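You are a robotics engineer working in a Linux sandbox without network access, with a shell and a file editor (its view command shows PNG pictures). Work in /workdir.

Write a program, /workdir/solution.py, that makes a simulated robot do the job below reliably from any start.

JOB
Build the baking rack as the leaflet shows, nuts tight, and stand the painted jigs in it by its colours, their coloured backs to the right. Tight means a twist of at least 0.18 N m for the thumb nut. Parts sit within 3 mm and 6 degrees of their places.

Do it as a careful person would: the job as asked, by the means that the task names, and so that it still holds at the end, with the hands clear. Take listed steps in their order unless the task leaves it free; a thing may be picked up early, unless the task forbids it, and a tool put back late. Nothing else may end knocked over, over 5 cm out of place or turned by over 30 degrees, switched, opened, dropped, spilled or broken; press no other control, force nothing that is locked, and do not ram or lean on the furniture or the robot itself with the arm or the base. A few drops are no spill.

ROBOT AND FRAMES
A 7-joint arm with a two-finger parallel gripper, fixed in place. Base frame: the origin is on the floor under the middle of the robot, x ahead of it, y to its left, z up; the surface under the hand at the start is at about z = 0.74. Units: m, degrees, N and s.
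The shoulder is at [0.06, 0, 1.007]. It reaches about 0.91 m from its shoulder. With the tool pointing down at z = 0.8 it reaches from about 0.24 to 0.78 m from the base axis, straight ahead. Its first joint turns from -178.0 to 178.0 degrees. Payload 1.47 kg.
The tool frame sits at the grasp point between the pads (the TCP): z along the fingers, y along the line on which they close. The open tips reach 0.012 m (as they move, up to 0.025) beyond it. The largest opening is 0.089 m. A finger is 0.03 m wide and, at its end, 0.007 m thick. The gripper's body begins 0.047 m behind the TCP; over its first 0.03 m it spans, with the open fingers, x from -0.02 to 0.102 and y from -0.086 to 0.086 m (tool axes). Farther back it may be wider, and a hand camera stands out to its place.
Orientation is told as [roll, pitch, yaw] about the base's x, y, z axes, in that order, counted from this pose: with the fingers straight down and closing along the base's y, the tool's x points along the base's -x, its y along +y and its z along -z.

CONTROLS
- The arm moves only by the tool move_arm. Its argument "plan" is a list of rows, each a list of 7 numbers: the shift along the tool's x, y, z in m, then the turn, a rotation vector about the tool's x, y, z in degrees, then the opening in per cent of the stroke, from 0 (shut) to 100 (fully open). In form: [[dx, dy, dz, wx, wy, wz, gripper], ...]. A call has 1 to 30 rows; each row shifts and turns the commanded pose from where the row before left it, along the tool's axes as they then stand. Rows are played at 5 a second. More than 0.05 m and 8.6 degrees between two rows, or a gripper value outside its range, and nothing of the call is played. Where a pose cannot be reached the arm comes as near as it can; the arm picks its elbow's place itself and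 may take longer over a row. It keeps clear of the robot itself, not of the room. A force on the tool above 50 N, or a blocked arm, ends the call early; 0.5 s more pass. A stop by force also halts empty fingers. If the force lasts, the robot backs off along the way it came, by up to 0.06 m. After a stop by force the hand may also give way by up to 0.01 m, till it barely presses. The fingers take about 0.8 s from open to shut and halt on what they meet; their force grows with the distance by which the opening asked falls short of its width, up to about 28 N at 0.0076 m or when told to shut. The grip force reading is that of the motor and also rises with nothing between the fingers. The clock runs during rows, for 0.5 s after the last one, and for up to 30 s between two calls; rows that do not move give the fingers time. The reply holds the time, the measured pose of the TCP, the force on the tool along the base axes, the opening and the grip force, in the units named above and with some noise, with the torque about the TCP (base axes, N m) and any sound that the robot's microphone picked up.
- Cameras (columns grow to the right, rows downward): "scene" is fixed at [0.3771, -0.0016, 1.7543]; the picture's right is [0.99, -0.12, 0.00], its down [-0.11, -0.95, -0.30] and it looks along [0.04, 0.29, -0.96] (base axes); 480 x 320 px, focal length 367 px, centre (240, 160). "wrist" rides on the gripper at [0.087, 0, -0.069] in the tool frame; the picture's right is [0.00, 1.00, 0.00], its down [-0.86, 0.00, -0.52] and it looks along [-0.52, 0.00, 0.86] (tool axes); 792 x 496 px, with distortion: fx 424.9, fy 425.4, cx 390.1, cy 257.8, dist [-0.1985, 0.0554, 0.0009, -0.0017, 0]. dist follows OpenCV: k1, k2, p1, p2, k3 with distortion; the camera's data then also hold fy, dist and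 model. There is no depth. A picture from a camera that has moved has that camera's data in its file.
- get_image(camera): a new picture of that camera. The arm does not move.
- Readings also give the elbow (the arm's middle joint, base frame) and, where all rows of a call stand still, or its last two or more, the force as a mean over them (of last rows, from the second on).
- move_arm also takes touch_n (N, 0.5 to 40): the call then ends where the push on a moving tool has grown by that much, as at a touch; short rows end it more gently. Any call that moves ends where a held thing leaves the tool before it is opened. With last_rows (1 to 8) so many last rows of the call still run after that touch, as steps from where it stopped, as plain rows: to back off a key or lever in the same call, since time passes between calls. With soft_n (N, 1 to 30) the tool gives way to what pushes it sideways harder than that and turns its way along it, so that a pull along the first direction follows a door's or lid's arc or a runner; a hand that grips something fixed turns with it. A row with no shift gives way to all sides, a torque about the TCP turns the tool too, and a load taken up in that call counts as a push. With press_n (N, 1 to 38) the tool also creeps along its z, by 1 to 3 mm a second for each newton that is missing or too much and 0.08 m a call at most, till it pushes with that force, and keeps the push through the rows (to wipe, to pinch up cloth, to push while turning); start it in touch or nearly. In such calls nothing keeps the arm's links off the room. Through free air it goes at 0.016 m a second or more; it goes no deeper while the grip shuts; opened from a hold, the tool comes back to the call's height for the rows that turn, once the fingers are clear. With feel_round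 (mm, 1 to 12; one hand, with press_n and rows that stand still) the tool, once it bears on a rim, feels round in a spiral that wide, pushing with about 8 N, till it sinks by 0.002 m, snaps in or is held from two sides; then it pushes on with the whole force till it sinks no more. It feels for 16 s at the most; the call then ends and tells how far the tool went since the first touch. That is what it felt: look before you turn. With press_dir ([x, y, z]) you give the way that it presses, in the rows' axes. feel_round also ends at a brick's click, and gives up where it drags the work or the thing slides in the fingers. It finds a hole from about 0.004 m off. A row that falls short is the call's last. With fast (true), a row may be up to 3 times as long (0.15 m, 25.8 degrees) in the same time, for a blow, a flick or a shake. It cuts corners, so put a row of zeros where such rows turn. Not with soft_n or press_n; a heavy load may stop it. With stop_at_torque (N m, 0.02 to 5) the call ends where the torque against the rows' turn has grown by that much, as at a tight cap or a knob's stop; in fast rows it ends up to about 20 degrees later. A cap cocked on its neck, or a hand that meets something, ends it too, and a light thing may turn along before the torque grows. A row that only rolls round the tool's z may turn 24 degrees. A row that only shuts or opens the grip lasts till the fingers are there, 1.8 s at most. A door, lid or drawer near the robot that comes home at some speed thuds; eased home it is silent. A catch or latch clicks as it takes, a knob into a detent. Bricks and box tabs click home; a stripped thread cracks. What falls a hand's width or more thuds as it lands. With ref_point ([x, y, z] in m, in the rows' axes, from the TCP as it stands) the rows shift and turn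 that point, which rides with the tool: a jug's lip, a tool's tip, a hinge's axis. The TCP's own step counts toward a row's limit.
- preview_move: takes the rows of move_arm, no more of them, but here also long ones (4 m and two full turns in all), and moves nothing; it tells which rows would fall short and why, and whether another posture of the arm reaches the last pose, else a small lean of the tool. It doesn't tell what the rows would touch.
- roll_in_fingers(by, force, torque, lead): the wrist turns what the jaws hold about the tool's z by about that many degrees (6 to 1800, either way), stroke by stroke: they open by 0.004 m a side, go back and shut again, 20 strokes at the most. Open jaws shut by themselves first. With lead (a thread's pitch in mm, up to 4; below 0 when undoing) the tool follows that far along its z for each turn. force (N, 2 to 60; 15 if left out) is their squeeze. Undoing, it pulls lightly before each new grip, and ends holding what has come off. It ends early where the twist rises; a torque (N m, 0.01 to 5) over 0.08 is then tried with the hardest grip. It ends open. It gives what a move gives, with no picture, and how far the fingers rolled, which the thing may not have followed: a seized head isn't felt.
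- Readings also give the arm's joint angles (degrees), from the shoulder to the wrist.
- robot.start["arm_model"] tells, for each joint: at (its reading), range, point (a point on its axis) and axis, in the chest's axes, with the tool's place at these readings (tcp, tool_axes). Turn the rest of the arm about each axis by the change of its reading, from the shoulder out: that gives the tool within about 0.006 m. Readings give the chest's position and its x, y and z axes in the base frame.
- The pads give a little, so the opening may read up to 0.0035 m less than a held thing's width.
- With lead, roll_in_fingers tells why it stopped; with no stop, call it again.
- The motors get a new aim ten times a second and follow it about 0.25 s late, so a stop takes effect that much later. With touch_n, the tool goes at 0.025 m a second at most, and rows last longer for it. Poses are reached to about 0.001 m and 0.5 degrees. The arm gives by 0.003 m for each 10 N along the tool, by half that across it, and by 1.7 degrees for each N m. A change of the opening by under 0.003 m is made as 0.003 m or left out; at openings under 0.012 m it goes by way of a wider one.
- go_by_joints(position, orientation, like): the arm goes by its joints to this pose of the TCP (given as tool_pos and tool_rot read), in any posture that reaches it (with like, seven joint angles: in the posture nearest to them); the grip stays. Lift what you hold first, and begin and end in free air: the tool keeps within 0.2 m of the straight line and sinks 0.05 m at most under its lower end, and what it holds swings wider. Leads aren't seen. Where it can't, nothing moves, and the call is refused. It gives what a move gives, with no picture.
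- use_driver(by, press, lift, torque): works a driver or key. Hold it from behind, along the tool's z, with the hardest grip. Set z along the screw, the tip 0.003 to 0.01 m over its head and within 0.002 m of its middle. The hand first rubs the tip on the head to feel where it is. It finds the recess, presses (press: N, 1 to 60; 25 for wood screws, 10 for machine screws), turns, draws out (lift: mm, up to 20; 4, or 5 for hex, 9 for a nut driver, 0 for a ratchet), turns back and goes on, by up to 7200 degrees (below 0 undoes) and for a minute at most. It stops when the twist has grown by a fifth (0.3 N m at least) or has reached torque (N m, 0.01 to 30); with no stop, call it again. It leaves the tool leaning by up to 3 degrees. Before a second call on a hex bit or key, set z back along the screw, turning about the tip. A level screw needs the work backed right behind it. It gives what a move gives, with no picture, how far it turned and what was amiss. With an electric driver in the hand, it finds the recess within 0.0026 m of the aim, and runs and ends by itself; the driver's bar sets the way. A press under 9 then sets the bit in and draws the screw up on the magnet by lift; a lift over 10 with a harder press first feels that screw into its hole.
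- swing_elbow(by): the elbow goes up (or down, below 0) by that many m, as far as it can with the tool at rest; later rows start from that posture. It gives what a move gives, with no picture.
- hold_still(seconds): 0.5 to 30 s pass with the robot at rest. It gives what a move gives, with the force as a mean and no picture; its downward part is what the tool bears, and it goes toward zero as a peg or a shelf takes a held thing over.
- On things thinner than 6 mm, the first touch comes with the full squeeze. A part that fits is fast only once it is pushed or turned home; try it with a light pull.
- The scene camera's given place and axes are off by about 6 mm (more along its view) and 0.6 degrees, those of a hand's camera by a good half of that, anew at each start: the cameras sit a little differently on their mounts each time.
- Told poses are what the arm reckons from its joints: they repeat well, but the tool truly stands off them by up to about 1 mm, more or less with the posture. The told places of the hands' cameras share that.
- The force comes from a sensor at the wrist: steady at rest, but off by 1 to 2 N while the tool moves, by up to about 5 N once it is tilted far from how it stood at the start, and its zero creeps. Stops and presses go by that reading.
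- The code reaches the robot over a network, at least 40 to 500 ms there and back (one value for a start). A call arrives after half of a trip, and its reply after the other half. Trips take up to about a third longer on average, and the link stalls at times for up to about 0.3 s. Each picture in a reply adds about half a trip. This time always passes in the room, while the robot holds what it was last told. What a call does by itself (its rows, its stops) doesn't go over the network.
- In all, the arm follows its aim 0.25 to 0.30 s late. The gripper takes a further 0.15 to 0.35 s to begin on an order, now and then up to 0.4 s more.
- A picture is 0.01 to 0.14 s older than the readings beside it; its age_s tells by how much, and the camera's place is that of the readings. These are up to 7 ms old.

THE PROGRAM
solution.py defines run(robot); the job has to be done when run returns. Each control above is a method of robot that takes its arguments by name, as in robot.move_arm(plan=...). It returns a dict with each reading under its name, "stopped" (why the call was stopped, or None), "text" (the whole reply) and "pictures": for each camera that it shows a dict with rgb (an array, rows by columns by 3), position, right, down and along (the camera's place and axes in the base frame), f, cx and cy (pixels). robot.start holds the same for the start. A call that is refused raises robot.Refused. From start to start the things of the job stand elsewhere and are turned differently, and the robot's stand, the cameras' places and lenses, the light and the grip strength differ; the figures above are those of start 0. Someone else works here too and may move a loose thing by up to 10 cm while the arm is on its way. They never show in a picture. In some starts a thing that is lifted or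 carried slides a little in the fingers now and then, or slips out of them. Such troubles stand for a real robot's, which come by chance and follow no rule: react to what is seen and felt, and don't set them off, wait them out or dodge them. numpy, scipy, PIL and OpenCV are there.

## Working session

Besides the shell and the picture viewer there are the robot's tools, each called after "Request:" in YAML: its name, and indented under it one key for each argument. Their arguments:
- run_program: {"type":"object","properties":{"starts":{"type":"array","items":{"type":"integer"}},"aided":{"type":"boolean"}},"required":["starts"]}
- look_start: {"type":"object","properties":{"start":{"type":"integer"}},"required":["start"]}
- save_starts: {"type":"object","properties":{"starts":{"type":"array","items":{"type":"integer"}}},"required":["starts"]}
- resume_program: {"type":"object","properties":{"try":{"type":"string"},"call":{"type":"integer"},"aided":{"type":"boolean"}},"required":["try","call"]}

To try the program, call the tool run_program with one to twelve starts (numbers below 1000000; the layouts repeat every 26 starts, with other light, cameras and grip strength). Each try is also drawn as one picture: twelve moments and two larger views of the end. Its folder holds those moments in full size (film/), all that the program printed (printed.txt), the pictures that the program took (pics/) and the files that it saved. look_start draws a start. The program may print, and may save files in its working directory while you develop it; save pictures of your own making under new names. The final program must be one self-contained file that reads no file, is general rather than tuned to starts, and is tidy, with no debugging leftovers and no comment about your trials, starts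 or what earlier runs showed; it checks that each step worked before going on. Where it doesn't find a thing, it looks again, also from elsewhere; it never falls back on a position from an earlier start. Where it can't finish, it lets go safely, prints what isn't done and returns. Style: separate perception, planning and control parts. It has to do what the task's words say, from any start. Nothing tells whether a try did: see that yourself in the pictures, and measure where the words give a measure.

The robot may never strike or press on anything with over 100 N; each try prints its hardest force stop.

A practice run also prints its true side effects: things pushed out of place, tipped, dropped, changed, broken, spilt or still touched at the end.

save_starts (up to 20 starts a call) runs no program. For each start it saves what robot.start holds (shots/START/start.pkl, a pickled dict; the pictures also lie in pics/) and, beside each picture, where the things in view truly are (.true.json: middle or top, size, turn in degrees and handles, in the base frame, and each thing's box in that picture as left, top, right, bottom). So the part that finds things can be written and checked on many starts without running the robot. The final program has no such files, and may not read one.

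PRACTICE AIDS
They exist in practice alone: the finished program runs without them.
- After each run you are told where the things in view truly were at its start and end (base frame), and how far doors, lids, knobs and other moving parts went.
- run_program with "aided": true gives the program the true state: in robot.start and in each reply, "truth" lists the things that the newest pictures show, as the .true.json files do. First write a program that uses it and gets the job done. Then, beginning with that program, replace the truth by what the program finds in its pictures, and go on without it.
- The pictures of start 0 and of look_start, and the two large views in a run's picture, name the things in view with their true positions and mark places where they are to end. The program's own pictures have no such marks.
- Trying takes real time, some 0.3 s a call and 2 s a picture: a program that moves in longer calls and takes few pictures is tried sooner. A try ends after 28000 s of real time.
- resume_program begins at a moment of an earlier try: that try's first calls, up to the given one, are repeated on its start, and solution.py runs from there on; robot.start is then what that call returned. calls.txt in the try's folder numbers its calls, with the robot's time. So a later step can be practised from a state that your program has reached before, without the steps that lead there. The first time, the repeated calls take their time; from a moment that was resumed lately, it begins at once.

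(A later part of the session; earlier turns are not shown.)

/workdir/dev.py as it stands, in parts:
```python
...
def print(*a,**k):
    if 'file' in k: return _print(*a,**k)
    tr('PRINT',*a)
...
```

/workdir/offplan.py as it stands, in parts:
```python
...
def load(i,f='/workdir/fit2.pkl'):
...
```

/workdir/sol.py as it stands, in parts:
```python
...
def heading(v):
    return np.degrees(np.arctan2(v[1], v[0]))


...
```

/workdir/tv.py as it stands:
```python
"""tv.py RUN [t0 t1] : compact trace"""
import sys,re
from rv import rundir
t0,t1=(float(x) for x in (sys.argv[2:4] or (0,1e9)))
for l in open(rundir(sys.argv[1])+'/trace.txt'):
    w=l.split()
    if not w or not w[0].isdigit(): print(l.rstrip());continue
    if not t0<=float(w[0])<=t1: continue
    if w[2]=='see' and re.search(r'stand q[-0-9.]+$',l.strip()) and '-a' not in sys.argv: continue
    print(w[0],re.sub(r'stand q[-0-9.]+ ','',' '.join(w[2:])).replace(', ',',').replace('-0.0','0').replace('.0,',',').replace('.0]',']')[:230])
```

View /workdir/runs/023_start141/film.png

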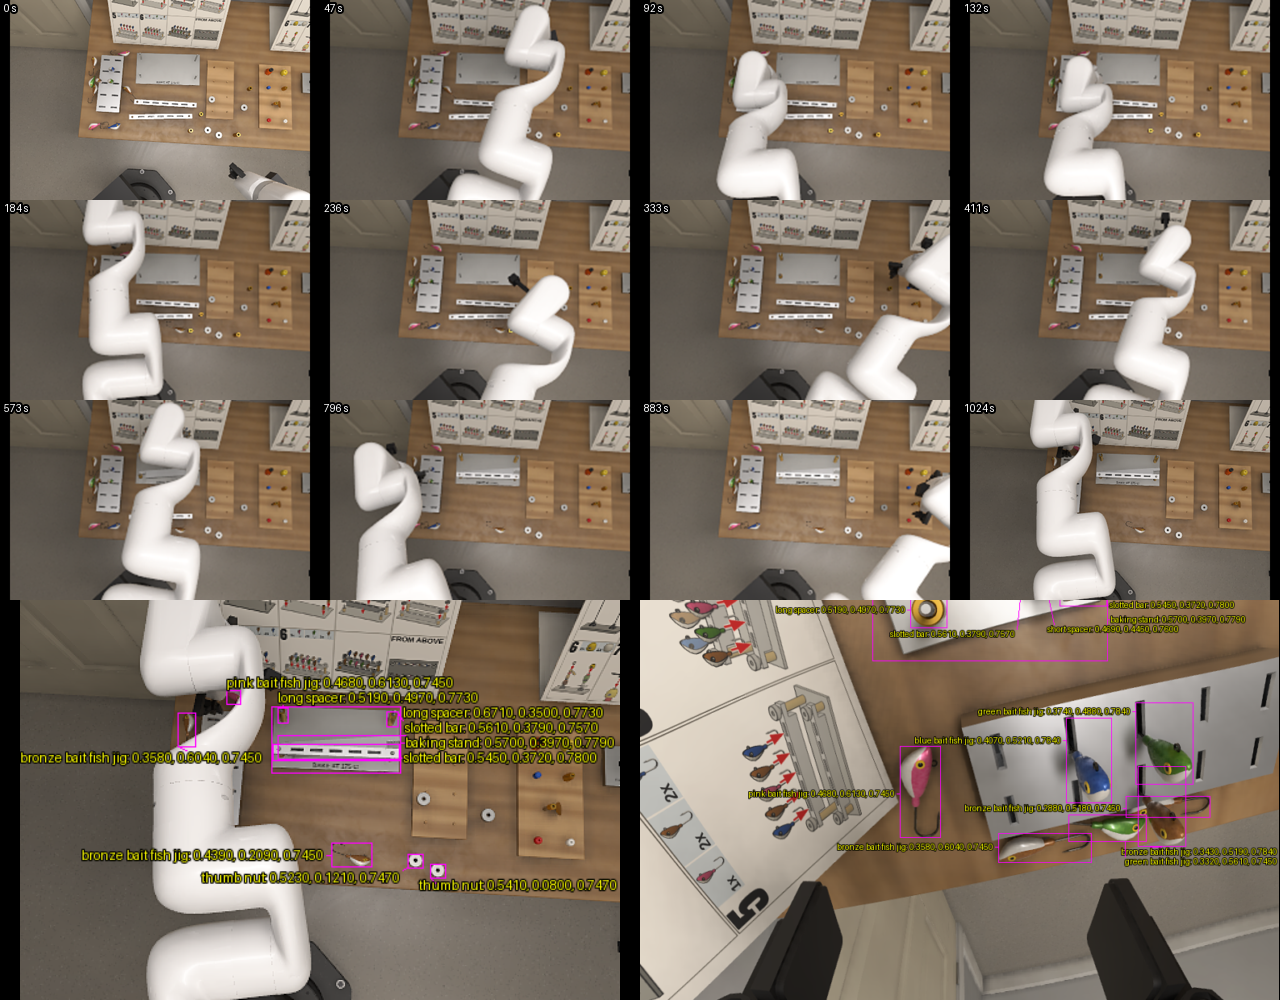

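```bash
cd /workdir; cat > q1.py <<'E'
import pickle,sys,numpy as np
from sol import *
L=pickle.load(open(f'runs/023_start{sys.argv[1]}/log.pkl','rb'))
for n in map(int,sys.argv[2:]):
    e=L[n];print(n,e['t'],'tool',(e['tool'][:3,3]*1e3).round(1),'hd',round(heading(e['tool'][:3,0]),2),'corr',(e['corr'][:3,3]*1e3).round(1))
    for u in e['truth'] or []:
        if 'bar' in u['name'] or 'stand' in u['name'] or 'spacer' in u['name']: print('   T',u['name'],(np.array(u['centre'])*1e3).round(1),u['yaw'],u['tilt'])
    for name,T,b,h,q,i in e.get('after',e['before']):
        if 'bar' in name or 'stand' in name: print('   B',name,(T[:3,3]*1e3).round(1),round(heading(T[:3,0]),2),'held' if h else '',round(q,2))
E
python q1.py 141 61 62 63 64 66 68 69 91 92; cat src/45_scene.py
```

```text
61 435.6 tool [471.6 299.5 916.8] hd -45.07 corr [-3.3 -2.9  1.9]
   T baking stand [571. 399. 779.] -43.0 0
   T slotted bar [424. 276. 754.] -41.0 0
   T short spacer [623. 299. 760.] 115.0 0
   T short spacer [470. 445. 760.] 23.0 0
   T slotted bar [476. 295. 754.] -45.0 0
   T long spacer [673. 352. 773.] -86.0 0
   T long spacer [519. 498. 773.] -21.0 0
   B stand [571.6 397.  739.1] -43.44  0.85
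   B bar [423.9 275.  739.7] 139.17  0.95
   B bar [470.6 299.4 739.6] 134.89  0.62
62 443.1 tool [471.5 299.3 808.4] hd -45.06 corr [-3.3 -2.9  1.9]
   T baking stand [571. 399. 779.] -43.0 0
   T slotted bar [424. 276. 754.] -41.0 0
   T short spacer [623. 299. 760.] 115.0 0
   T short spacer [470. 445. 760.] 23.0 0
   T slotted bar [476. 295. 754.] -45.0 0
   T long spacer [673. 352. 773.] -86.0 0
   T long spacer [519. 498. 773.] -21.0 0
   B stand [571.8 397.6 739.1] -43.4  0.9
   B bar [424.1 274.9 739.7] 139.13  0.74
   B bar [470.7 299.5 739.6] 134.88  0.5
63 452.7 tool [471.3 299.7 916.5] hd -45.04 corr [-3.3 -2.9  1.9]
   T baking stand [571. 399. 779.] -43.0 0
   T slotted bar [424. 276. 754.] -41.0 0
   T short spacer [623. 299. 760.] 115.0 0
   T short spacer [470. 445. 760.] 23.0 0
   T slotted bar [476. 295. 899.] -45.0 0
   T long spacer [673. 352. 773.] -86.0 0
   T long spacer [519. 498. 773.] -21.0 0
   B stand [571.7 397.1 739.1] -43.44  0.84
   B bar [424.1 275.1 739.7] 139.19  0.88
   B bar [470.8 300.  884.2] 134.96 held 0.16
64 459.6 tool [547.6 371.1 819.6] hd -43.8 corr [-3.3 -2.9  1.9]
   T baking stand [571. 399. 779.] -43.0 0
   T slotted bar [424. 276. 754.] -41.0 0
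   T short spacer [623. 299. 760.] 115.0 0
   T short spacer [470. 445. 760.] 23.0 0
   T slotted bar [552. 367. 802.] -44.0 0
   T long spacer [673. 352. 773.] -86.0 0
   T long spacer [519. 498. 773.] -21.0 0
   B stand [571.8 397.4 739. ] -43.45  0.7
   B bar [424.  274.1 739.7] 139.21  0.64
   B bar [547.2 371.5 787.3] 136.2 held 0.3
66 490.0 tool [547.6 371.4 819.5] hd -43.47 corr [-3.3 -2.9  1.9]
   T baking stand [571. 399. 779.] -43.0 0
   T slotted bar [424. 276. 754.] -41.0 0
   T short spacer [623. 299. 760.] 115.0 0
   T short spacer [470. 445. 760.] 23.0 0
   T slotted bar [552. 367. 802.] -43.0 0
   T long spacer [673. 352. 773.] -86.0 0
   T long spacer [519. 498. 773.] -21.0 0
   B stand [571.7 397.6 739. ] -43.45  0.62
   B bar [423.9 274.4 739.7] 139.15  0.71
   B bar [547.2 371.6 787.3] 136.53 held 0.27
68 520.3 tool [548.1 371.6 819.3] hd -43.7 corr [-3.3 -2.9  1.9]
   T baking stand [571. 399. 779.] -43.0 0
   T slotted bar [424. 276. 754.] -41.0 0
   T short spacer [623. 299. 760.] 115.0 0
   T short spacer [470. 445. 760.] 23.0 0
   T slotted bar [553. 367. 803.] -44.0 0
   T long spacer [673. 352. 773.] -86.0 0
   T long spacer [519. 498. 773.] -21.0 0
   B stand [571.6 397.6 739. ] -43.45  0.61
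   B bar [423.9 274.7 739.7] 139.17  0.7
   B bar [547.7 371.9 787. ] 136.3 held 0.18
69 569.8 tool [584.1 351.3 896.7] hd -30.06 corr [-3.3 -2.9  1.9]
   T baking stand [571. 399. 779.] -43.0 0
   T slotted bar [424. 276. 754.] -41.0 0
   T short spacer [624. 299. 760.] 115.0 0
   T short spacer [470. 445. 760.] 23.0 0
   T slotted bar [562. 380. 757.] -38.0 90
   T long spacer [673. 352. 773.] -86.0 0
   T long spacer [519. 498. 773.] -21.0 0
   B stand [571.4 397.8 739. ] -43.43  0.85
   B bar [423.4 275.1 739.7] 139.24  0.94
91 677.5 tool [548.  371.1 819.2] hd -43.55 corr [-3.3 -2.9  1.9]
   T baking stand [571. 399. 779.] -43.0 0
   T slotted bar [547. 372. 802.] -43.0 0
   T short spacer [624. 299. 760.] 115.0 0
   T short spacer [470. 445. 760.] 23.0 0
   T slotted bar [562. 380. 757.] -38.0 90
   T long spacer [673. 352. 773.] -86.0 0
   T long spacer [519. 498. 773.] -21.0 0
   B stand [571.6 397.6 739. ] -43.45  0.65
   B bar [548.1 371.  786.8] 136.45 held 0.34
92 702.3 tool [583.9 350.9 896.2] hd -30.15 corr [-3.3 -2.9  1.9]
   T baking stand [570. 397. 779.] -44.0 0
   T slotted bar [545. 372. 780.] -44.0 4
   T short spacer [622. 298. 760.] 114.0 0
   T short spacer [469. 445. 760.] 23.0 0
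   T slotted bar [561. 379. 757.] -38.0 90
   T long spacer [671. 350. 773.] -86.0 0
   T long spacer [519. 497. 773.] -21.0 0
   B stand [570.2 396.5 739. ] -43.84  0.61
# ======================================================================================
# Perception: the scene
# ======================================================================================

PART_COUNTS = {BAR: 2, LONG_SPACER: 2, SHORT_SPACER: 2, NUT: 4, JIG: 10}
BACKGROUND = FLOOR | TABLE | WOOD | PAPER | PLATE | BRIGHT_METAL | FLANK
ON_THE_TABLE = trust((2 * MM, 2 * MM, 0.1 * MM), (0.02, 0.02, 1))
FAR_ON_THE_TABLE = trust((15 * MM, 15 * MM, 0.1 * MM), (0.02, 0.02, 10))


def find_hold(view, shape, hold):
    """The tool's pose in the frame of the part that it holds, and how well the picture bears it out."""
    axes, pivot = view.tool[:3, :3], view.tool @ pose(p=0.015 * Z)
    snug = trust((0.5 * MM, 0.3 * MM, 0.5 * MM), (0.4, 0.3 if shape is JIG else 1, 0.6), axes)
    slack = trust((3 * MM, 0.3 * MM, 4 * MM), (1, 12, 1), axes)
    start = view.tool @ inverse(hold)
    place, evidence = fit([view], shape, start, snug, (6, 4, 3))
    to_beat = max(evidence.quality + (0.2 if shape is JIG else 0.08), GOOD_FIT + 0.1)
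    for turn, slide in ((0, 0), (0, 5), (15, 0), (-15, 0)):
        slid = shifted(pivot @ pose(rot(Y, turn)) @ inverse(pivot) @ start, -slide * MM * Z)
        other = fit([view], shape, slid, slack, (20, 14, 9, 6, 4, 3))
        if other[1].quality > to_beat:
            (place, evidence), to_beat = other, other[1].quality + 0.03
    return inverse(place) @ view.tool if evidence.quality > GOOD_FIT else hold, evidence.quality


class Scene:
    """Where all things are, as far as the pictures have shown."""

    def __init__(self, camera, robot):
        self.camera, self.robot = camera, robot
        self.table = NOMINAL_TABLE_HEIGHT
        self.things, self.stand, self.table_map = [], None, None
        self.lost = 0                             # how many parts the last search did not find

    def all(self, *shapes):
        return [thing for thing in self.things if thing.shape in shapes]

    def others(self, *things):
        return [thing for thing in self.things if thing not in things]

    def missing(self):
        return (sum(max(0, count - len(self.all(shape))) for shape, count in PART_COUNTS.items())
                - len(self.all(FALLEN_BAR)))

    def on_table(self, points):
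        return self.table_map.at(points) > 0.018

    def in_work_area(self, points):
        inside = (self.table_map.at(points) > -0.02) & (np.linalg.norm(points - self.stand.centre, axis=-1) < 0.48)
        for board in self.all(OTHER_BOARD):
            inside &= (np.abs(apply(inverse(board.pose), points))[..., :2] > (0.064, 0.125)).any(axis=-1)
        for leaflet in self.all(LEAFLET):
            x, y, z = np.moveaxis(apply(inverse(leaflet.pose), points), -1, 0)
            inside &= (np.abs(x) > 0.21) | (y < 0.577 * z - 0.003)
        return inside

    # ---- the first survey

    def find_stand(self, views, centre, radius):
        stands = [stand for stand in find_large(views, STAND, self.table, centre, radius) if stand.quality > 0.05]
        if stands:
            self.things, self.stand = stands[:1], stands[0]
        return bool(stands)

    def find_furniture(self, views):
        """Finds the large things round the stand, and with them the camera's true place."""
        def find(shape, tries, radius=0.42):
            return find_large(views, shape, self.table, self.stand.centre, radius, tries)

        exact = [self.stand] + find(HOLDER, 1) + [bar for bar in find(BAR, 3) if bar.quality > 0.1][:2]
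        calibrate(self.camera, views, exact, (8, 6, 4, 3, 3))
        self.table = float(np.mean([thing.pose[2, 3] for thing in exact]))
        boards = find(PEG_BOARD, 2, 0.32)[:1]
        if boards:                                # the other job's board lies beyond it
            side = np.sign((boards[0].centre - self.stand.centre) @ self.stand.pose[:3, 0])
            beyond = boards[0].centre + 0.215 * side * self.stand.pose[:3, 0]
            boards += find_large(views, OTHER_BOARD, self.table, beyond, 0.11)[:1]
        leaflets = [leaflet for leaflet in find(LEAFLET, 2, 0.8) if
                    leaflet.pose[:3, 1] @ unit(self.stand.centre - self.robot) > 0.5]
        self.things = exact + boards + leaflets
        self.map_table(views)

    def map_table(self, views):
        """Maps how far each spot lies inside the table's edge."""
        plan = PlanMap(views, TABLE | WOOD, self.table, self.stand.centre, 0.55, FLOOR | PLATE | FINGER)
        wood = cv2.morphologyEx(np.uint8(plan.values > 0.3), cv2.MORPH_OPEN, np.ones((3, 3), np.uint8))
        _, parts, stats, _ = cv2.connectedComponentsWithStats(wood)
        largest = parts == 1 + stats[1:, cv2.CC_STAT_AREA].argmax()
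        top = cv2.fillConvexPoly(np.zeros_like(wood), cv2.convexHull(cv2.findNonZero(np.uint8(largest))), 1)
        inward, outward = (cv2.distanceTransform(mask, cv2.DIST_L2, 5) for mask in (top, 1 - top))
        plan.values = (inward - outward) * plan.CELL
        self.table_map = plan

    # ---- keeping up with changes

    def update(self, views, held=None):
        """Brings the things into line with new views. Tells whether one of them had moved or gone."""
        changed = False
        for thing in self.others(held):
            if thing.shape in (STAND, HOLDER, *BARS) and not thing.built_in:
                changed |= self.follow_large(thing, views)
        for part in self.others(held):
            if part.shape in SMALL_PARTS and not part.built_in:
                changed |= self.follow_part(part, views)
        if len(views) > 1:
            self.look_for_more(views)
        return changed

    def look_for_more(self, views):
        for shape in BARS:
            if len(self.all(*BARS)) < PART_COUNTS[BAR]:
                for bar in find_large(views, shape, self.table, self.stand.centre, 0.42, 4):
                    if (bar.quality > GOOD_FIT and bar.pose[2, 3] > self.table - 3 * MM
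                            and all(distance(bar.centre, other.centre) > 0.015 for other in self.all(*BARS))):
                        self.things.append(bar)
        shapes = [shape for shape in SMALL_PARTS if sum(part.sure for part in self.all(shape)) < PART_COUNTS[shape]]
        for part in discover(views, self.things, shapes, self.table, self.in_work_area, self.identify):
            self.settle(part)
            self.things.append(part)

    def identify(self, shapes, point, views, blocks, instead_of=None):
        """The part of one of the shapes that best explains what the views show at the point."""
        options = []
        for shape in shapes:
            likely = resting_fits(views, shape, point, blocks, self.ground_under(point))
            likely += [fit(views, shape, seat, trust(2 * MM, 5), blocks=blocks) for seat in self.seats()
                       if shape is JIG and distance(apply(seat, JIG_HEAD), point) < 0.018]
            for bonus, fits in ((0.05, likely), (0, free_fits(views, shape, point, blocks))):
                for place, evidence in fits:
                    part = Thing(shape, place, "", views, evidence.quality)
                    options.append((evidence.support + evidence.seen * (bonus - self.oddness(part, instead_of)), part))
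        part = max(options, key=lambda option: option[0])[1]
        part.colour = jig_colour(views, part.pose) if part.shape is JIG else ""
        return part

    def oddness(self, part, instead_of):
        """What it takes off the quality of a fit that it is sunk into the ground or hangs in the air."""
        skin = part.skin
        gap = (skin[:, 2].min() - self.ground_under(part.centre)) / MM
        if gap < 0:
            return 0 if part.shape is JIG and part.pose[2, 2] > 0.9 else np.clip(0.1 * (-gap - 1.5), 0, 0.4)
        if gap > 2:
            others = np.vstack([thing.skin for thing in self.others(part, instead_of)])
            others = others[(np.linalg.norm(others - part.centre, axis=1) < 0.07) & (others[:, 2] < skin[:, 2].max())]
            if KDTree(skin).query(others, distance_upper_bound=3 * MM)[0].min(initial=np.inf) == np.inf:
                return min(0.3, 0.08 * (gap - 2))
        return 0

    def move_large(self, thing, place):
        """Moves a large thing, and with the stand all that is built onto it."""
        motion = place @ inverse(thing.pose)
        for rider in self.things:
            if rider is thing or (rider.built_in and thing is self.stand):
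                rider.pose = rigid(motion @ rider.pose)

    def follow_large(self, thing, views):
        bars = [bar for bar in self.all(BAR) if bar.built_in and thing is self.stand]
        riders = [(BAR, inverse(thing.pose) @ bar.pose) for bar in bars]
        blocks = Blocks(self.others(thing))
        lifted = thing.shape in BARS and (thing.pose[2, 3] > self.table + 2 * MM or not thing.views)

        def refit(start, prior, reaches):
            return fit(views, thing.shape, start, trust(3 * MM, 2) if lifted else prior, reaches, blocks, riders)

        place, evidence = refit(thing.pose, ON_THE_TABLE, (8, 5, 3, 3))
        if evidence.seen < 60:
            return False
        if evidence.quality < GOOD_FIT:
            starts = [thing.pose]
            if len(views) > 1:
                starts += [found.pose for found in find_large(views, thing.shape, self.table, thing.centre, 0.13)
                           if all(distance(found.centre, other.centre) > 0.015 for other in self.others(thing))]
            far = max((refit(start, FAR_ON_THE_TABLE, (24, 16, 10, 6, 4, 3)) for start in starts),
                      key=lambda result: result[1].quality)
            if far[1].quality > max(GOOD_FIT, evidence.quality + 0.25):
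                place, evidence = far
        thing.quality = evidence.quality
        if evidence.quality < GOOD_FIT:
            close = [view for view in views if distance(view.eye, thing.centre) < 0.36
                     and view.unhidden(thing.centre[None] + 0.03 * Z, blocks)[1][0]]
            if thing.shape in BARS and evidence.quality < 0 and len(close) > 1:
                self.things.remove(thing)
            return evidence.quality < -0.1
        if place[2, 3] < self.table + 2 * MM and place[2, 2] > 0.998:
            place = level(place, place[2, 3])
        rim = thing.skin[::50]
        moved = np.linalg.norm(apply(place @ inverse(thing.pose), rim) - rim, axis=1).max()
        self.move_large(thing, place)
        thing.views = views[:1]
        return moved > 3 * MM

    def follow_part(self, part, views):
        blocks = Blocks(self.others(part))
        before = part.centre
        showing = [view for view in nearest_views(views, before, blocks, 4) if distance(view.eye, before) < 0.45]
        if not give_depth(showing, before):
            showing = [view for view in showing if distance(view.eye, before) < 0.3]
        if not showing:
            return False
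        together = nearest_views(showing + part.views, part.centre, None, 4)

        def refit(some, reaches):
            place, _ = fit(some, part.shape, part.pose, LOOSELY if give_depth(some, before) else SAME_HEIGHT,
                           reaches, blocks)
            evidence = fit(showing, part.shape, place, reaches=(3,), blocks=blocks)[1]
            return replace(part, pose=place, views=some, quality=evidence.quality), evidence.seen

        def merit(option):
            return option.quality - self.oddness(option, part)

        kept, seen = refit(together, (7, 5, 3, 3))
        fresh = kept
        if kept.quality < 0.65 and len(together) > len(showing):
            fresh, seen = refit(showing, (14, 9, 6, 4, 3))
        if merit(fresh) < 0.55 and give_depth(showing, before):
            shapes = next(shapes for _, shapes in KINDS if part.shape in shapes)
            fresh = max(fresh, self.identify(shapes, before, showing, blocks, part),
                        key=lambda option: merit(option) - 0.1 * (option is not fresh))
        apart = all(distance(fresh.centre, other.centre) > 0.008
                    for other in self.others(part) if other.shape in SMALL_PARTS)
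        if kept.quality > GOOD_FIT and merit(kept) > merit(fresh) - 0.15:
            part.pose, part.views, part.quality = kept.pose, together, kept.quality
        elif fresh.quality > GOOD_FIT + 0.1 and seen > 25 and apart:
            part.shape, part.pose, part.views, part.quality = fresh.shape, fresh.pose, showing, fresh.quality
        elif len(views) > 1 and share_showing(BACKGROUND, showing, part, blocks) > 0.35:
            self.things.remove(part)
            return True
        else:
            part.views, part.quality = part.views or showing, kept.quality
        if part.shape is JIG and len(part.views) > 1 and part.quality > GOOD_FIT:
            part.colour = jig_colour(part.views, part.pose)
        self.settle(part)
        return distance(before, part.centre) > 3 * MM

    def slots(self):
        """The mouths of all slots, each way round, with the thing that they are in."""
        mouths = [(holder, (x, y, HOLDER_HEIGHT)) for holder in self.all(HOLDER) for x, y in HOLDER_SLOTS]
        mouths += [(bar, (x, 0, BAR_HEIGHT)) for bar in self.all(BAR) for x in BAR_SLOTS]
        return [(base, pose(rot(Z, turn), np.array(at) * MM)) for base, at in mouths for turn in (0, 180)]

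    def seats(self):
        return [base.pose @ mouth @ JIG_IN_SLOT for base, mouth in self.slots()]

    def ground_under(self, point):
        ground = self.table
        for thing in self.things:
            if thing.shape not in (*SMALL_PARTS, LEAFLET):
                for place, half in thing.shape.boxes:
                    local = apply(inverse(thing.pose @ place), point)
                    if (np.abs(local[:2]) < half[:2]).all() and local[2] > half[2]:
                        ground = max(ground, point[2] - local[2] + half[2])
        return ground

    def settle(self, part):
        """A part that nearly rests on a level top, or stands in a slot, is taken to do so exactly."""
        ground, axis = self.ground_under(part.centre), part.pose[:3, 2]
        if part.shape is not JIG:
            lying = part.shape is not NUT and abs(axis[2]) < 0.35
            resting = Z * np.sign(axis[2]) if abs(axis[2]) > 0.95 else unit(axis * (1, 1, 0)) if lying else axis
            rest = pose(turn_onto(axis, resting) @ part.pose[:3, :3], part.pose[:3, 3])
            gap = apply(rest, part.shape.skin)[:, 2].min() - ground
            if abs(gap) < 4 * MM:
                blocks = Blocks(self.others(part))
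                rest, resting_fit = fit(part.views, part.shape, shifted(rest, -gap * Z), RESTING, (6, 4, 3), blocks)
                free_fit = fit(part.views, part.shape, part.pose, reaches=(3,), blocks=blocks)[1]
                if resting_fit.quality > free_fit.quality - 0.15 or angle_between(axis, resting) < 5:
                    part.pose = rest
        elif axis[2] > 0.9:
            for seat in self.seats():
                if distance(apply(seat, JIG_HEAD), part.centre) < 8 * MM and turn_between(seat, part.pose) < 40:
                    turn = turn_onto(seat[:3, 2], axis) @ seat[:3, :3]
                    part.pose = pose(turn, part.centre - turn @ JIG_HEAD)
        elif 0 < (sunk := ground - part.skin[:, 2].min()) < 3 * MM:
            part.pose = shifted(part.pose, sunk * Z)
```

```bash
cd /workdir; cat src/57_moves.py; python tv.py 23_145 296 515 | cut -c1-200;  awk '$1>432 && $1<470' runs/023_start145/moves.txt | cut -c1-170
```

```text
# ======================================================================================
# Planning: the job and its next move
# ======================================================================================

@dataclass(eq=False)
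class Place:
    """Where a part belongs, in the frame of the stand."""
    name: str
    shape: Shape
    pose: np.ndarray
    depth: float
    colour: str = ""
    part: Thing = None        # the part that has been built in here

    def takes(self, thing):
        return thing.shape is self.shape and thing.colour == self.colour and not thing.built_in


ROWS = {"rear": (36, LONG_SPACER, ("blue", "bronze", "pink", "bronze", "blue")),
        "front": (-36, SHORT_SPACER, ("bronze", "green", "pink", "green", "bronze"))}
STUD_STUB = 20                # how far a stud stands out of its spacer, in millimetres
SLOT_DEPTH = 0.0245
THREAD_START = 0.006          # a nut stands this much above its place before it is turned


def leaflet_steps():
    """The places of the parts, step by step as the leaflet shows them."""
    def at(x, y, z):
        return pose(p=np.array([x, y, z]) * MM)

    spacers, bars, nuts, jig_rows = [], [], [], []
    for row, (y, spacer, colours) in ROWS.items():
        seat = PLATE_HEIGHT + spacer.length
        top = seat + EAR_THICKNESS
        for side, x in (("left", -STUD_X), ("right", STUD_X)):
            spacers.append(Place(f"{row} {side} spacer", spacer, at(x, y, seat - spacer.length / 2),
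                                 (spacer.length + STUD_STUB) * MM))
            nuts.append(Place(f"{row} {side} nut", NUT, at(x, y, top + NUT_HEIGHT / 2),
                              (STUD_STUB - EAR_THICKNESS) * MM))
        bars.append(Place(f"{row} bar", BAR, at(0, y, top - BAR_HEIGHT), STUD_STUB * MM))
        jig_rows.append([Place(f"{row} jig {k + 1} ({colour})", JIG, at(x, y, top) @ JIG_IN_SLOT,
                               SLOT_DEPTH, colour) for k, (x, colour) in enumerate(zip(BAR_SLOTS, colours))])
    return [spacers, bars, nuts, *jig_rows]


def turned_about(place, step=15):
    return [place @ pose(rot(Z, angle)) for angle in range(0, 360, step)]


def into_slot(mouth, cost, base, final=False):
    return Goal(mouth @ JIG_ENTERING, cost, base, SLOT_DEPTH, final, inverse(JIG_ENTERING) @ JIG_IN_SLOT)


def final_goals(place, stand):
    """The poses in which a part can be left at its place. A spacer slides the last way by itself."""
    if place.shape is JIG:
        return [into_slot(place.pose @ inverse(JIG_IN_SLOT), 0, stand, final=True)]
    if place.shape in (BAR, NUT):
        return [Goal(offset, 0, stand, place.depth, final=True)
                for offset in turned_about(place.pose, 180 if place.shape is BAR else 15)]
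    seats = turned_about(place.pose) + turned_about(place.pose @ pose(rot(X, 180)))
    return [Goal(shifted(seat, fall * Z), 70 * fall, stand, place.depth - fall, True, pose(p=-fall * seat[2, :3]))
            for fall in (0, 0.01, 0.02) for seat in seats]


def slot_goals(scene, steps, part):
    """The free slots in which a jig can wait to be gripped anew: in the holder or, the wrong way
    round, in the finished rack."""
    mouths = [(mouth, 1.5, base) for base, mouth in scene.slots() if base.shape is HOLDER]
    places = list(itertools.chain(*steps))
    if all(place.part for place in places if place.shape is not JIG):
        mouths += [(place.pose @ inverse(JIG_IN_SLOT) @ pose(rot(Z, 180)), 2.5, scene.stand)
                   for place in places if place.shape is JIG]
    others = np.vstack([thing.skin for thing in scene.others(part) if thing.shape in SMALL_PARTS] + [Z[None]])
    goals = []
    for mouth, cost, base in mouths:
        x, y, z = apply(inverse(base.pose @ mouth), others).T / MM
        if not ((np.abs(x + 5) < 20) & (np.abs(y) < 12) & (z > -20) & (z < 80)).any():
            goals.append(into_slot(mouth, cost, base))
    return goals


def resting_poses(part):
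    """How a part can be set down on the table: its turn, and the cost of going on from there."""
    tilt = angle_between(part.pose[:3, 2], Z)
    if part.shape in BARS:
        return [(np.eye(3), 1.5)]
    if part.shape is JIG:
        as_it_lies = [(part.pose[:3, :3], 7.0)] if abs(tilt - 90) < 30 else []
        aslant = [(rot(axis, angle), 10) for axis in (X, Y) for angle in (60, -60)]    # on its hook, to tip over
        return as_it_lies + [(turn, 7.2) for turn in resting_turns(JIG)] + aslant
    if part.shape is NUT:
        costs = {round(tilt): 7 + max(0, tilt - 90) / 22, 0: 1.5, 46: 3.5, 90: 5.5, 105: 6.5}
    else:
        costs = {round(tilt): 7, 0: 1.5, 180: 1.5, 90: 4.5}
    return [(rot(X, side * angle), cost) for angle, cost in costs.items() for side in (1, -1)[:2 if angle % 180 else 1]]


def gap_to_stand(place, points):
    """How far the points lie outside the outline of the stand at this place."""
    return (np.abs(apply(inverse(place), points)[:, :2]) - STAND.boxes[0][1][:2]).max(axis=1)


def table_goals(scene, planner):
    """Free places on the table, within easy reach, where a part can wait to be gripped anew."""
    shape, shoulder = planner.part.shape, planner.reach.kinematics.shoulder
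    steps = np.arange(-0.4, 0.4, 0.01)
    spots = np.dstack([*np.meshgrid(steps, steps), np.zeros((len(steps),) * 2)]).reshape(-1, 3)
    spots = spots + (*scene.stand.pose[:2, 3], scene.table)
    taken = ((planner.terrain.coarse[planner.terrain.cells(spots)] > scene.table + MM) | ~scene.on_table(spots)
             | ~scene.in_work_area(spots) | (gap_to_stand(scene.stand.pose, spots) < 0.03)
             | (np.linalg.norm(spots - scene.stand.centre, axis=1) > 0.31))
    room = cv2.distanceTransform(np.uint8(~taken).reshape(len(steps), -1), cv2.DIST_L2, 5).ravel() * 0.01
    brinks = np.maximum(0, 0.08 - scene.table_map.at(spots))
    scores = (np.minimum(room, 0.09) - 0.7 * brinks
              - 0.2 * np.abs(np.linalg.norm((spots - shoulder)[:, :2], axis=1) - 0.46))
    scores[(room < 0.025) | (np.linalg.norm(spots - planner.part.centre, axis=1) < 0.03)] = -1
    goals = []
    for rank in range(120 if shape in BARS else 3):
        spot, brink = spots[scores.argmax()], brinks[scores.argmax()]
        if scores.max() <= -1:
            break
        scores[np.linalg.norm(spots - spot, axis=1) < (0.018 if shape in BARS else 0.07)] = -1
        for turn, cost in resting_poses(planner.part):
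            skin = shape.skin @ turn.T
            middle = turn @ (JIG_HEAD / 2 if shape is JIG else np.zeros(3))
            rest = pose(turn, (*-middle[:2], -skin[:, 2].min()))
            for yaw in range(0, 360, 15 if cost < 2 else 30):
                goal = flat_pose(*spot, yaw) @ rest
                awkward = abs(goal[:3, 2] @ unit((spot - shoulder) * (1, 1, 0)))
                if (planner.terrain.gaps(goal[None], shape.skin[::7], planner.terrain.coarse)[0] > -MM
                        and scene.on_table(apply(goal, 0.7 * shape.skin[::70])).all()):
                    shut_in = shape is JIG and gap_to_stand(scene.stand.pose, apply(goal, JIG.wire)).min() < 0.033
                    goals.append(Goal(goal, cost + 0.2 * min(rank, 5) + awkward + 30 * brink + 2 * shut_in))
    return goals


def dearer(goals, extra):
    return [replace(goal, cost=goal.cost + extra) for goal in goals]


def misfit(part, place, stand):
    """How far a part is from sitting at a place, as a share of what is allowed."""
    seat = stand.pose @ place.pose
    relative = inverse(seat) @ part.pose
    if part.shape is JIG:
        return max(distance(part.centre, apply(seat, JIG_HEAD)) / (3.5 * MM), angle_between(relative[:3, 2], Z) / 7,
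                   angle_between(relative[:3, 0], X) / 30)
    if part.shape is BAR:
        ends = apply(relative, np.outer((-1, 1), STUD_X * MM * X))
        return max(np.linalg.norm(np.abs(ends) - STUD_X * MM * X, axis=1).max() / (2.2 * MM),
                   angle_between(relative[:3, 2], Z) / 8)
    axis = relative[:3, 2] * (1 if part.shape is NUT else np.sign(relative[2, 2]))
    return max(np.linalg.norm(relative[:3, 3]) / (2.6 * MM), angle_between(axis, Z) / 12)


def seated(part, place, stand):
    """The pose of a part that sits exactly at the place, the way round that it now is."""
    turns = [np.eye(3)] if part.shape is JIG else [np.eye(3), rot(Z, 180)]
    return min((stand.pose @ place.pose @ pose(turn) for turn in turns), key=lambda seat: turn_between(seat, part.pose))


class Strategy:
    """Chooses the next move that brings a part nearer to its place."""

    GOOD_ENOUGH, TOO_DEAR = 2.5, 20
    DRAG_COST = 6.5
    LONGEST_PULL = 0.042      # of the stand, from where it first stood

    def __init__(self, kinematics, scene, steps):
        self.kinematics, self.scene, self.steps = kinematics, scene, steps
        self.stand_at_first = scene.stand.pose

    def planner(self, part):
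        return Planner(self.kinematics, part, self.scene.others(part), self.scene.table)

    def loose(self):
        return [thing for thing in self.scene.things if thing.shape in PART_COUNTS and not thing.built_in]

    def next_move(self, places):
        """The next move toward filling the open places of one step; None if there is none."""
        if places[0].shape is BAR:                # the near bar goes first: it is the stand's handle
            places = [min(places, key=lambda place: distance(self.spot(place), self.kinematics.shoulder))]
        return (self.clear_the_stand() or self.pull_the_stand() or self.finish_nut(places) or self.advance(places)
                or self.stand_bar_up() or self.clear_the_way(places))

    def stand_bar_up(self):
        """A roll of a bar that has fallen on its side, or else a move to where there is room for that."""
        for bar in self.scene.all(FALLEN_BAR):
            planner = self.planner(bar)
            roll = planner.roll(bar.pose)
            if roll and roll.cost < 6:
                return roll
            goals = [replace(goal, cost=other.cost) for goal in table_goals(self.scene, planner)
                     if (other := planner.roll(goal.pose))]
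            return planner.transfer(goals, True, roll.cost - 1 if roll else self.TOO_DEAR) or roll
        return None

    def spot(self, place):
        return apply(self.scene.stand.pose, place.pose[:3, 3])

    def parts_for(self, places):
        return [part for part in self.loose() if any(place.takes(part) for place in places)]

    def on_stud(self, nut, place):
        x, y, z = apply(inverse(self.scene.stand.pose @ place.pose), nut.centre)
        return nut.shape is place.shape is NUT and is_upright(nut) and np.hypot(x, y) < 3 * MM and z < THREAD_START + 2 * MM

    def finish_nut(self, places):
        """A nut that is on its stud is run down or, if it will not take the thread, taken off again."""
        for nut, place in itertools.product(self.loose(), places):
            if self.on_stud(nut, place):
                nut.pose = pose(p=(*self.spot(place)[:2], nut.pose[2, 3]))
                planner = self.planner(nut)
                if nut.idle_runs > 1 and distance(nut.centre, self.spot(place)) > THREAD_START - 2 * MM:
                    return planner.transfer(table_goals(self.scene, planner), True)
                if pick := planner.square_pick(1.5) or planner.square_pick(6):
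                    return Tightening(nut, *pick, final_goals(place, self.scene.stand)[0])
        return None

    def advance(self, places):
        """The best move of a part for one of the places: into it, or else to where it is easier to take."""
        stand, best = self.scene.stand, None
        parts = [part for part in self.parts_for(places)
                 if not any(self.on_stud(part, place) for place in itertools.chain(*self.steps))]
        parts.sort(key=lambda part: (len(part.failed_picks) + part.doubts // 2 + (part.quality < GOOD_FIT - 0.1),
                                     -part.handled * is_upright(part), not is_upright(part),
                                     distance(part.centre, stand.centre)))
        for part in parts:
            planner = self.planner(part)
            goals = [goal for place in places if place.takes(part) for goal in final_goals(place, stand)]
            best = planner.transfer(goals, part.shape in (NUT, BAR), best.cost if best else self.TOO_DEAR) or best
            if (not best or best.cost > self.GOOD_ENOUGH) and not planner.easy_to_take():
                best = self.aside(planner, best.cost if best else self.TOO_DEAR) or best
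            if best and best.cost <= self.GOOD_ENOUGH + 3 * (part.shape is JIG):
                break
        return best

    def aside(self, planner, limit):
        """The best move that leaves the part in a slot or on the table, easier to take than now."""
        part, best = planner.part, None
        again = 2.0 * part.handled                # moves that led nowhere make further ones dearer

        def bound():
            return best.cost if best else limit

        def rising(place):
            return place[2, 2] if part.shape is NUT else abs(place[2, 2])

        if part.shape is JIG:
            goals = slot_goals(self.scene, self.steps, part)
            best = planner.transfer(dearer(goals, again * is_upright(part)), limit=limit)
        if part.shape is not JIG or not is_upright(part):
            goals = [replace(goal, cost=goal.cost + again * (rising(goal.pose) < rising(part.pose) + 0.2))
                     for goal in table_goals(self.scene, planner)]
            best = planner.transfer(goals, limit=bound()) or best
            if part.shape in SMALL_PARTS and bound() > self.DRAG_COST + again + 1:
                drag = planner.drag(self.scene.on_table)
                if drag and drag.cost + self.DRAG_COST + again < bound():
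                    best = replace(drag, cost=drag.cost + self.DRAG_COST + again)
        return best

    def first_aside(self, parts):
        return next(filter(None, (self.aside(self.planner(part), self.TOO_DEAR) for part in parts)), None)

    def clear_the_stand(self):
        """A move of a loose part that lies on the stand, or so near that the rack would shut it in."""
        stand, places = self.scene.stand, list(itertools.chain(*self.steps))
        room = 0.03 if not any(place.part for place in places) else 0
        return self.first_aside(
            part for part in self.loose() if part.shape is not BAR and part.handled < 4
            and not (part.shape is JIG and is_upright(part)) and not any(self.on_stud(part, place) for place in places)
            and gap_to_stand(stand.pose, part.skin).min() < room * (part.shape is JIG)
            and all(misfit(part, place, stand) > 2 for place in places if place.takes(part)))

    def clear_the_way(self, places):
        """A move of a loose thing that lies next to one of the places, or next to a part for them."""
        parts = self.parts_for(places)
        spots = [part.centre for part in parts] + [self.spot(place) for place in places]
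        gaps = {thing: min(distance(thing.centre, spot) for spot in spots) + 0.015 * thing.handled
                for thing in self.loose() if thing not in parts}
        return self.first_aside(thing for thing in sorted(gaps, key=gaps.get) if gaps[thing] < 0.1)

    def overreach(self, place):
        studs = apply(place, [(x * MM, row[0] * MM, 0) for x in (-STUD_X, STUD_X) for row in ROWS.values()])
        return np.linalg.norm((studs - self.kinematics.shoulder)[:, :2], axis=1).max() - EASY_REACH

    def pull_the_stand(self):
        """If its studs are hard to reach, a slide of the stand toward the robot, held by a bar."""
        stand, scene = self.scene.stand, self.scene
        bars = [bar for bar in scene.all(BAR) if bar.built_in]
        if not bars or stand.handled >= 3 or self.overreach(stand.pose) < 6 * MM:
            return None
        obstacles = [(thing.skin[thing.skin[:, 2] < scene.table + 0.01], 30 if thing.shape in SMALL_PARTS else 300)
                     for thing in scene.others(stand) if not thing.built_in]
        obstacles = [(near, weight) for points, weight in obstacles
                     if len(near := thinned(points[gap_to_stand(stand.pose, points) < 0.08], 3 * MM))]

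        def cost(end):
            pushed = sum(weight * max(0, 3 * MM - gap_to_stand(end, points).min()) for points, weight in obstacles)
            return (pushed + 300 * max(0, self.overreach(end)) + 10 * distance(end[:3, 3], stand.centre)
                    + 0.04 * turn_between(end, stand.pose))

        steps = np.arange(-0.042, 0.043, 0.006)
        ends = [self.stand_at_first @ flat_pose(x, y, 0, turn) for x in steps for y in steps
                for turn in range(-15, 16, 3) if np.hypot(x, y) <= self.LONGEST_PULL]
        end = min((end for end in ends if self.overreach(end) < self.overreach(stand.pose) - 4 * MM),
                  key=cost, default=None)
        planner = self.planner(min(bars, key=lambda bar: distance(bar.centre, self.kinematics.shoulder)))
        pick = end is not None and (planner.square_pick(1.5) or planner.square_pick(6))
        return Slide(planner.part, *pick, end @ inverse(stand.pose) @ pick[1].tool, 0) if pick else None
297 see [46,47] ~blue jig[1.1,-0.1,0.8]q0.70
297 result [0,-35.5,14.7] q0.60 misfit 0.52
297 PLAN 1 rear bar :: bar@[-25.9,-215.5,-0.4] up1.00 q0.83 F1>1/1.3 ((0,1),0) pad[0,12] open9
308 see [49] ~stand[-0.3,1.2,0]q0.42 ~bar[-0.3,1.2,0]q0.60 ~long spacer[-0.4,1.2,0]q0.52 ~short spacer[-0.4,1.2,0]q0.53 ~long spacer[-0.3,1.3,0]q0.63 ~short spacer[-0.3,1.3,0]q0.56
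313 grip w18.0 f26
316 hold 50 [0,0,0] [0,0,0] q0.10
316 see [50] ~stand[1.2,-0.4,0]q0.77 ~holder[0.8,1.3,0]q0.68 ~bar[1.2,-0.3,0]q0.60 ~long spacer[1.4,-0.3,0]q0.52 ~short spacer[1.3,-0.2,0]q0.53 ~long spacer[1.1,-0.5,0]q0.63
318 stop go_by_joints the held thing left the tool; the commanded pose is now the measured one
318 !! travel Trouble stopped on the way (the held thing left the tool; the commanded pose is now the measured one)
318 PRINT stopped on the way (the held thing left the tool; the commanded pose is now the measured one)
326 see [51,53] +fallen bar[-20.6,-188.1,-0.4]q0.99 ~stand[-0.6,-1.2,0.1]q0.68 ~holder[-0.5,-1.1,0]q0.80 ~bar[-0.5,-1.2,0.1]q0.60 ~long spacer[-0.8,-1.3,0.1]q0.52 ~short spacer[-0.7,-1.4,0.1]q0.53
355 see [54,65] ~green jig[-2.8,0.2,-2.9]q0.36 ~pink jig[-0.4,0.5,-1.1]q0.69 ~bronze jig[2.7,-0.1,-0.3]q0.46
355 SEARCH lost 0
355 PLAN 1 rear bar :: fallen bar@[-20.8,-187.6,-0.3] up1.00 q0.89 T1>1/2.3 ((0,-1),0) pad[0,8] open9
373 see [67] ~stand[1.3,-0.6,0]q0.47 ~bar[1.3,-0.6,0]q0.60 ~long spacer[1.5,-0.5,0]q0.52 ~short spacer[1.4,-0.4,0]q0.53 ~long spacer[1.2,-0.8,0]q0.63 ~short spacer[1.2,-0.7,0]q0.56
378 grip w27.9 f26
382 hold 68 [0,0,0] [0,0,0] q0.24
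382 see [68] ~stand[-1,0.8,0]q0.63 ~bar[-1,0.8,0]q0.60 ~long spacer[-1,0.8,0]q0.52 ~short spacer[-1,0.8,0]q0.53 ~long spacer[-1,0.8,0]q0.63 ~short spacer[-1,0.8,0]q0.56
389 hold 69 [0.2,-0.2,-0.3] [-0.1,0.5,-0.1] q0.67
389 see [69] ~nut[4.4,-4,0]q0.66
392 lower short 1.9 [-0.1,-0.3,-1.8] seat
392 seat True [0.1,0.3,0.9] [-0.1,-0.3,-1.8]
433 see [72,83] ~nut[-4,3.9,0]q0.79 ~bronze jig[-2.1,-1.3,-1.2]q0.59
433 SEARCH lost 0
433 PLAN 1 rear bar :: fallen bar@[23.9,-169.5,0.1] up1.00 q0.82 roll/1.4
452 grip w9.9 f26
457 lower short 6.6 [-0.3,-0.2,0.2] roll
472 see [86,88] +fallen bar[44,-154.9,0.1]q0.95
510 see [89,100] ~bronze jig[1,1.2,1.7]q0.45
510 SEARCH lost 0
510 PLAN 1 rear bar :: fallen bar@[44.2,-154.9,0.1] up1.00 q0.89 T1>1/1.6 ((0,-1),0) pad[0,12] open9
433.0 go_by_joints 0 {}  [280.6, 597.1, 902.1] [0.4, 0.1, -0.1] w88.8  | 
439.8 go_by_joints 0 {}  [368.5, 80.8, 909.9] [0.4, 0.0, -0.2] w88.8  | 
441.9 move_arm 1 {} [0.0, 0.0, 0.0] [368.4, 80.8, 909.9] [0.2, -0.3, -0.5] w19.2  | 
446.5 move_arm 7 {'touch_n': 6} [0.0, 0.0, 102.5] [367.9, 81.1, 807.1] [0.1, -0.2, 0.0] w19.2  | 
448.8 move_arm 3 {'touch_n': 6} [-0.4, 0.1, 31.0] [368.3, 80.5, 776.9] [0.4, -0.3, -0.3] w19.2  | 
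450.1 move_arm 4 {'touch_n': 4} [0.0, 0.0, 6.0] [368.3, 80.3, 770.9] [0.0, -0.3, 0.0] w19.2  | 
451.5 move_arm 1 {} [0.0, 0.0, 0.0] [368.2, 80.3, 770.8] [-0.1, -0.3, -0.1] w9.9  | 
454.9 move_arm 14 {'touch_n': 15} [0.2, 28.6, -36.6] [412.3, 80.6, 786.9] [0.4, 0.0, -2.7] w9.9  | 
456.7 move_arm 8 {'touch_n': 3} [0.0, 13.1, 4.8] [412.0, 80.6, 779.4] [-0.3, -0.2, 0.2] w9.9 stopped in row 6: the force on the tool changed by as much a | 
457.9 move_arm 1 {} [0.0, 0.0, 0.0] [410.7, 80.1, 781.6] [-3.9, -1.6, 6.7] w17.1  | 
459.3 move_arm 4 {} [0.0, 0.0, -30.0] [439.6, 80.5, 789.4] [0.6, -0.2, -1.2] w18.9  | 
461.1 move_arm 6 {} [-0.7, -128.2, -47.2] [439.3, 80.5, 926.5] [0.1, -0.2, -0.4] w18.9  | 
462.7 move_arm 1 {} [0.0, 0.0, 0.0] [439.5, 80.5, 926.7] [0.4, -0.2, -0.2] w88.5  | 
465.1 go_by_joints 0 {}  [423.4, 218.0, 902.1] [-0.1, -0.6, -0.3] w88.5  | 
467.9 go_by_joints 0 {}  [351.8, 237.6, 901.7] [0.4, -0.2, -0.5] w88.5  | 
```

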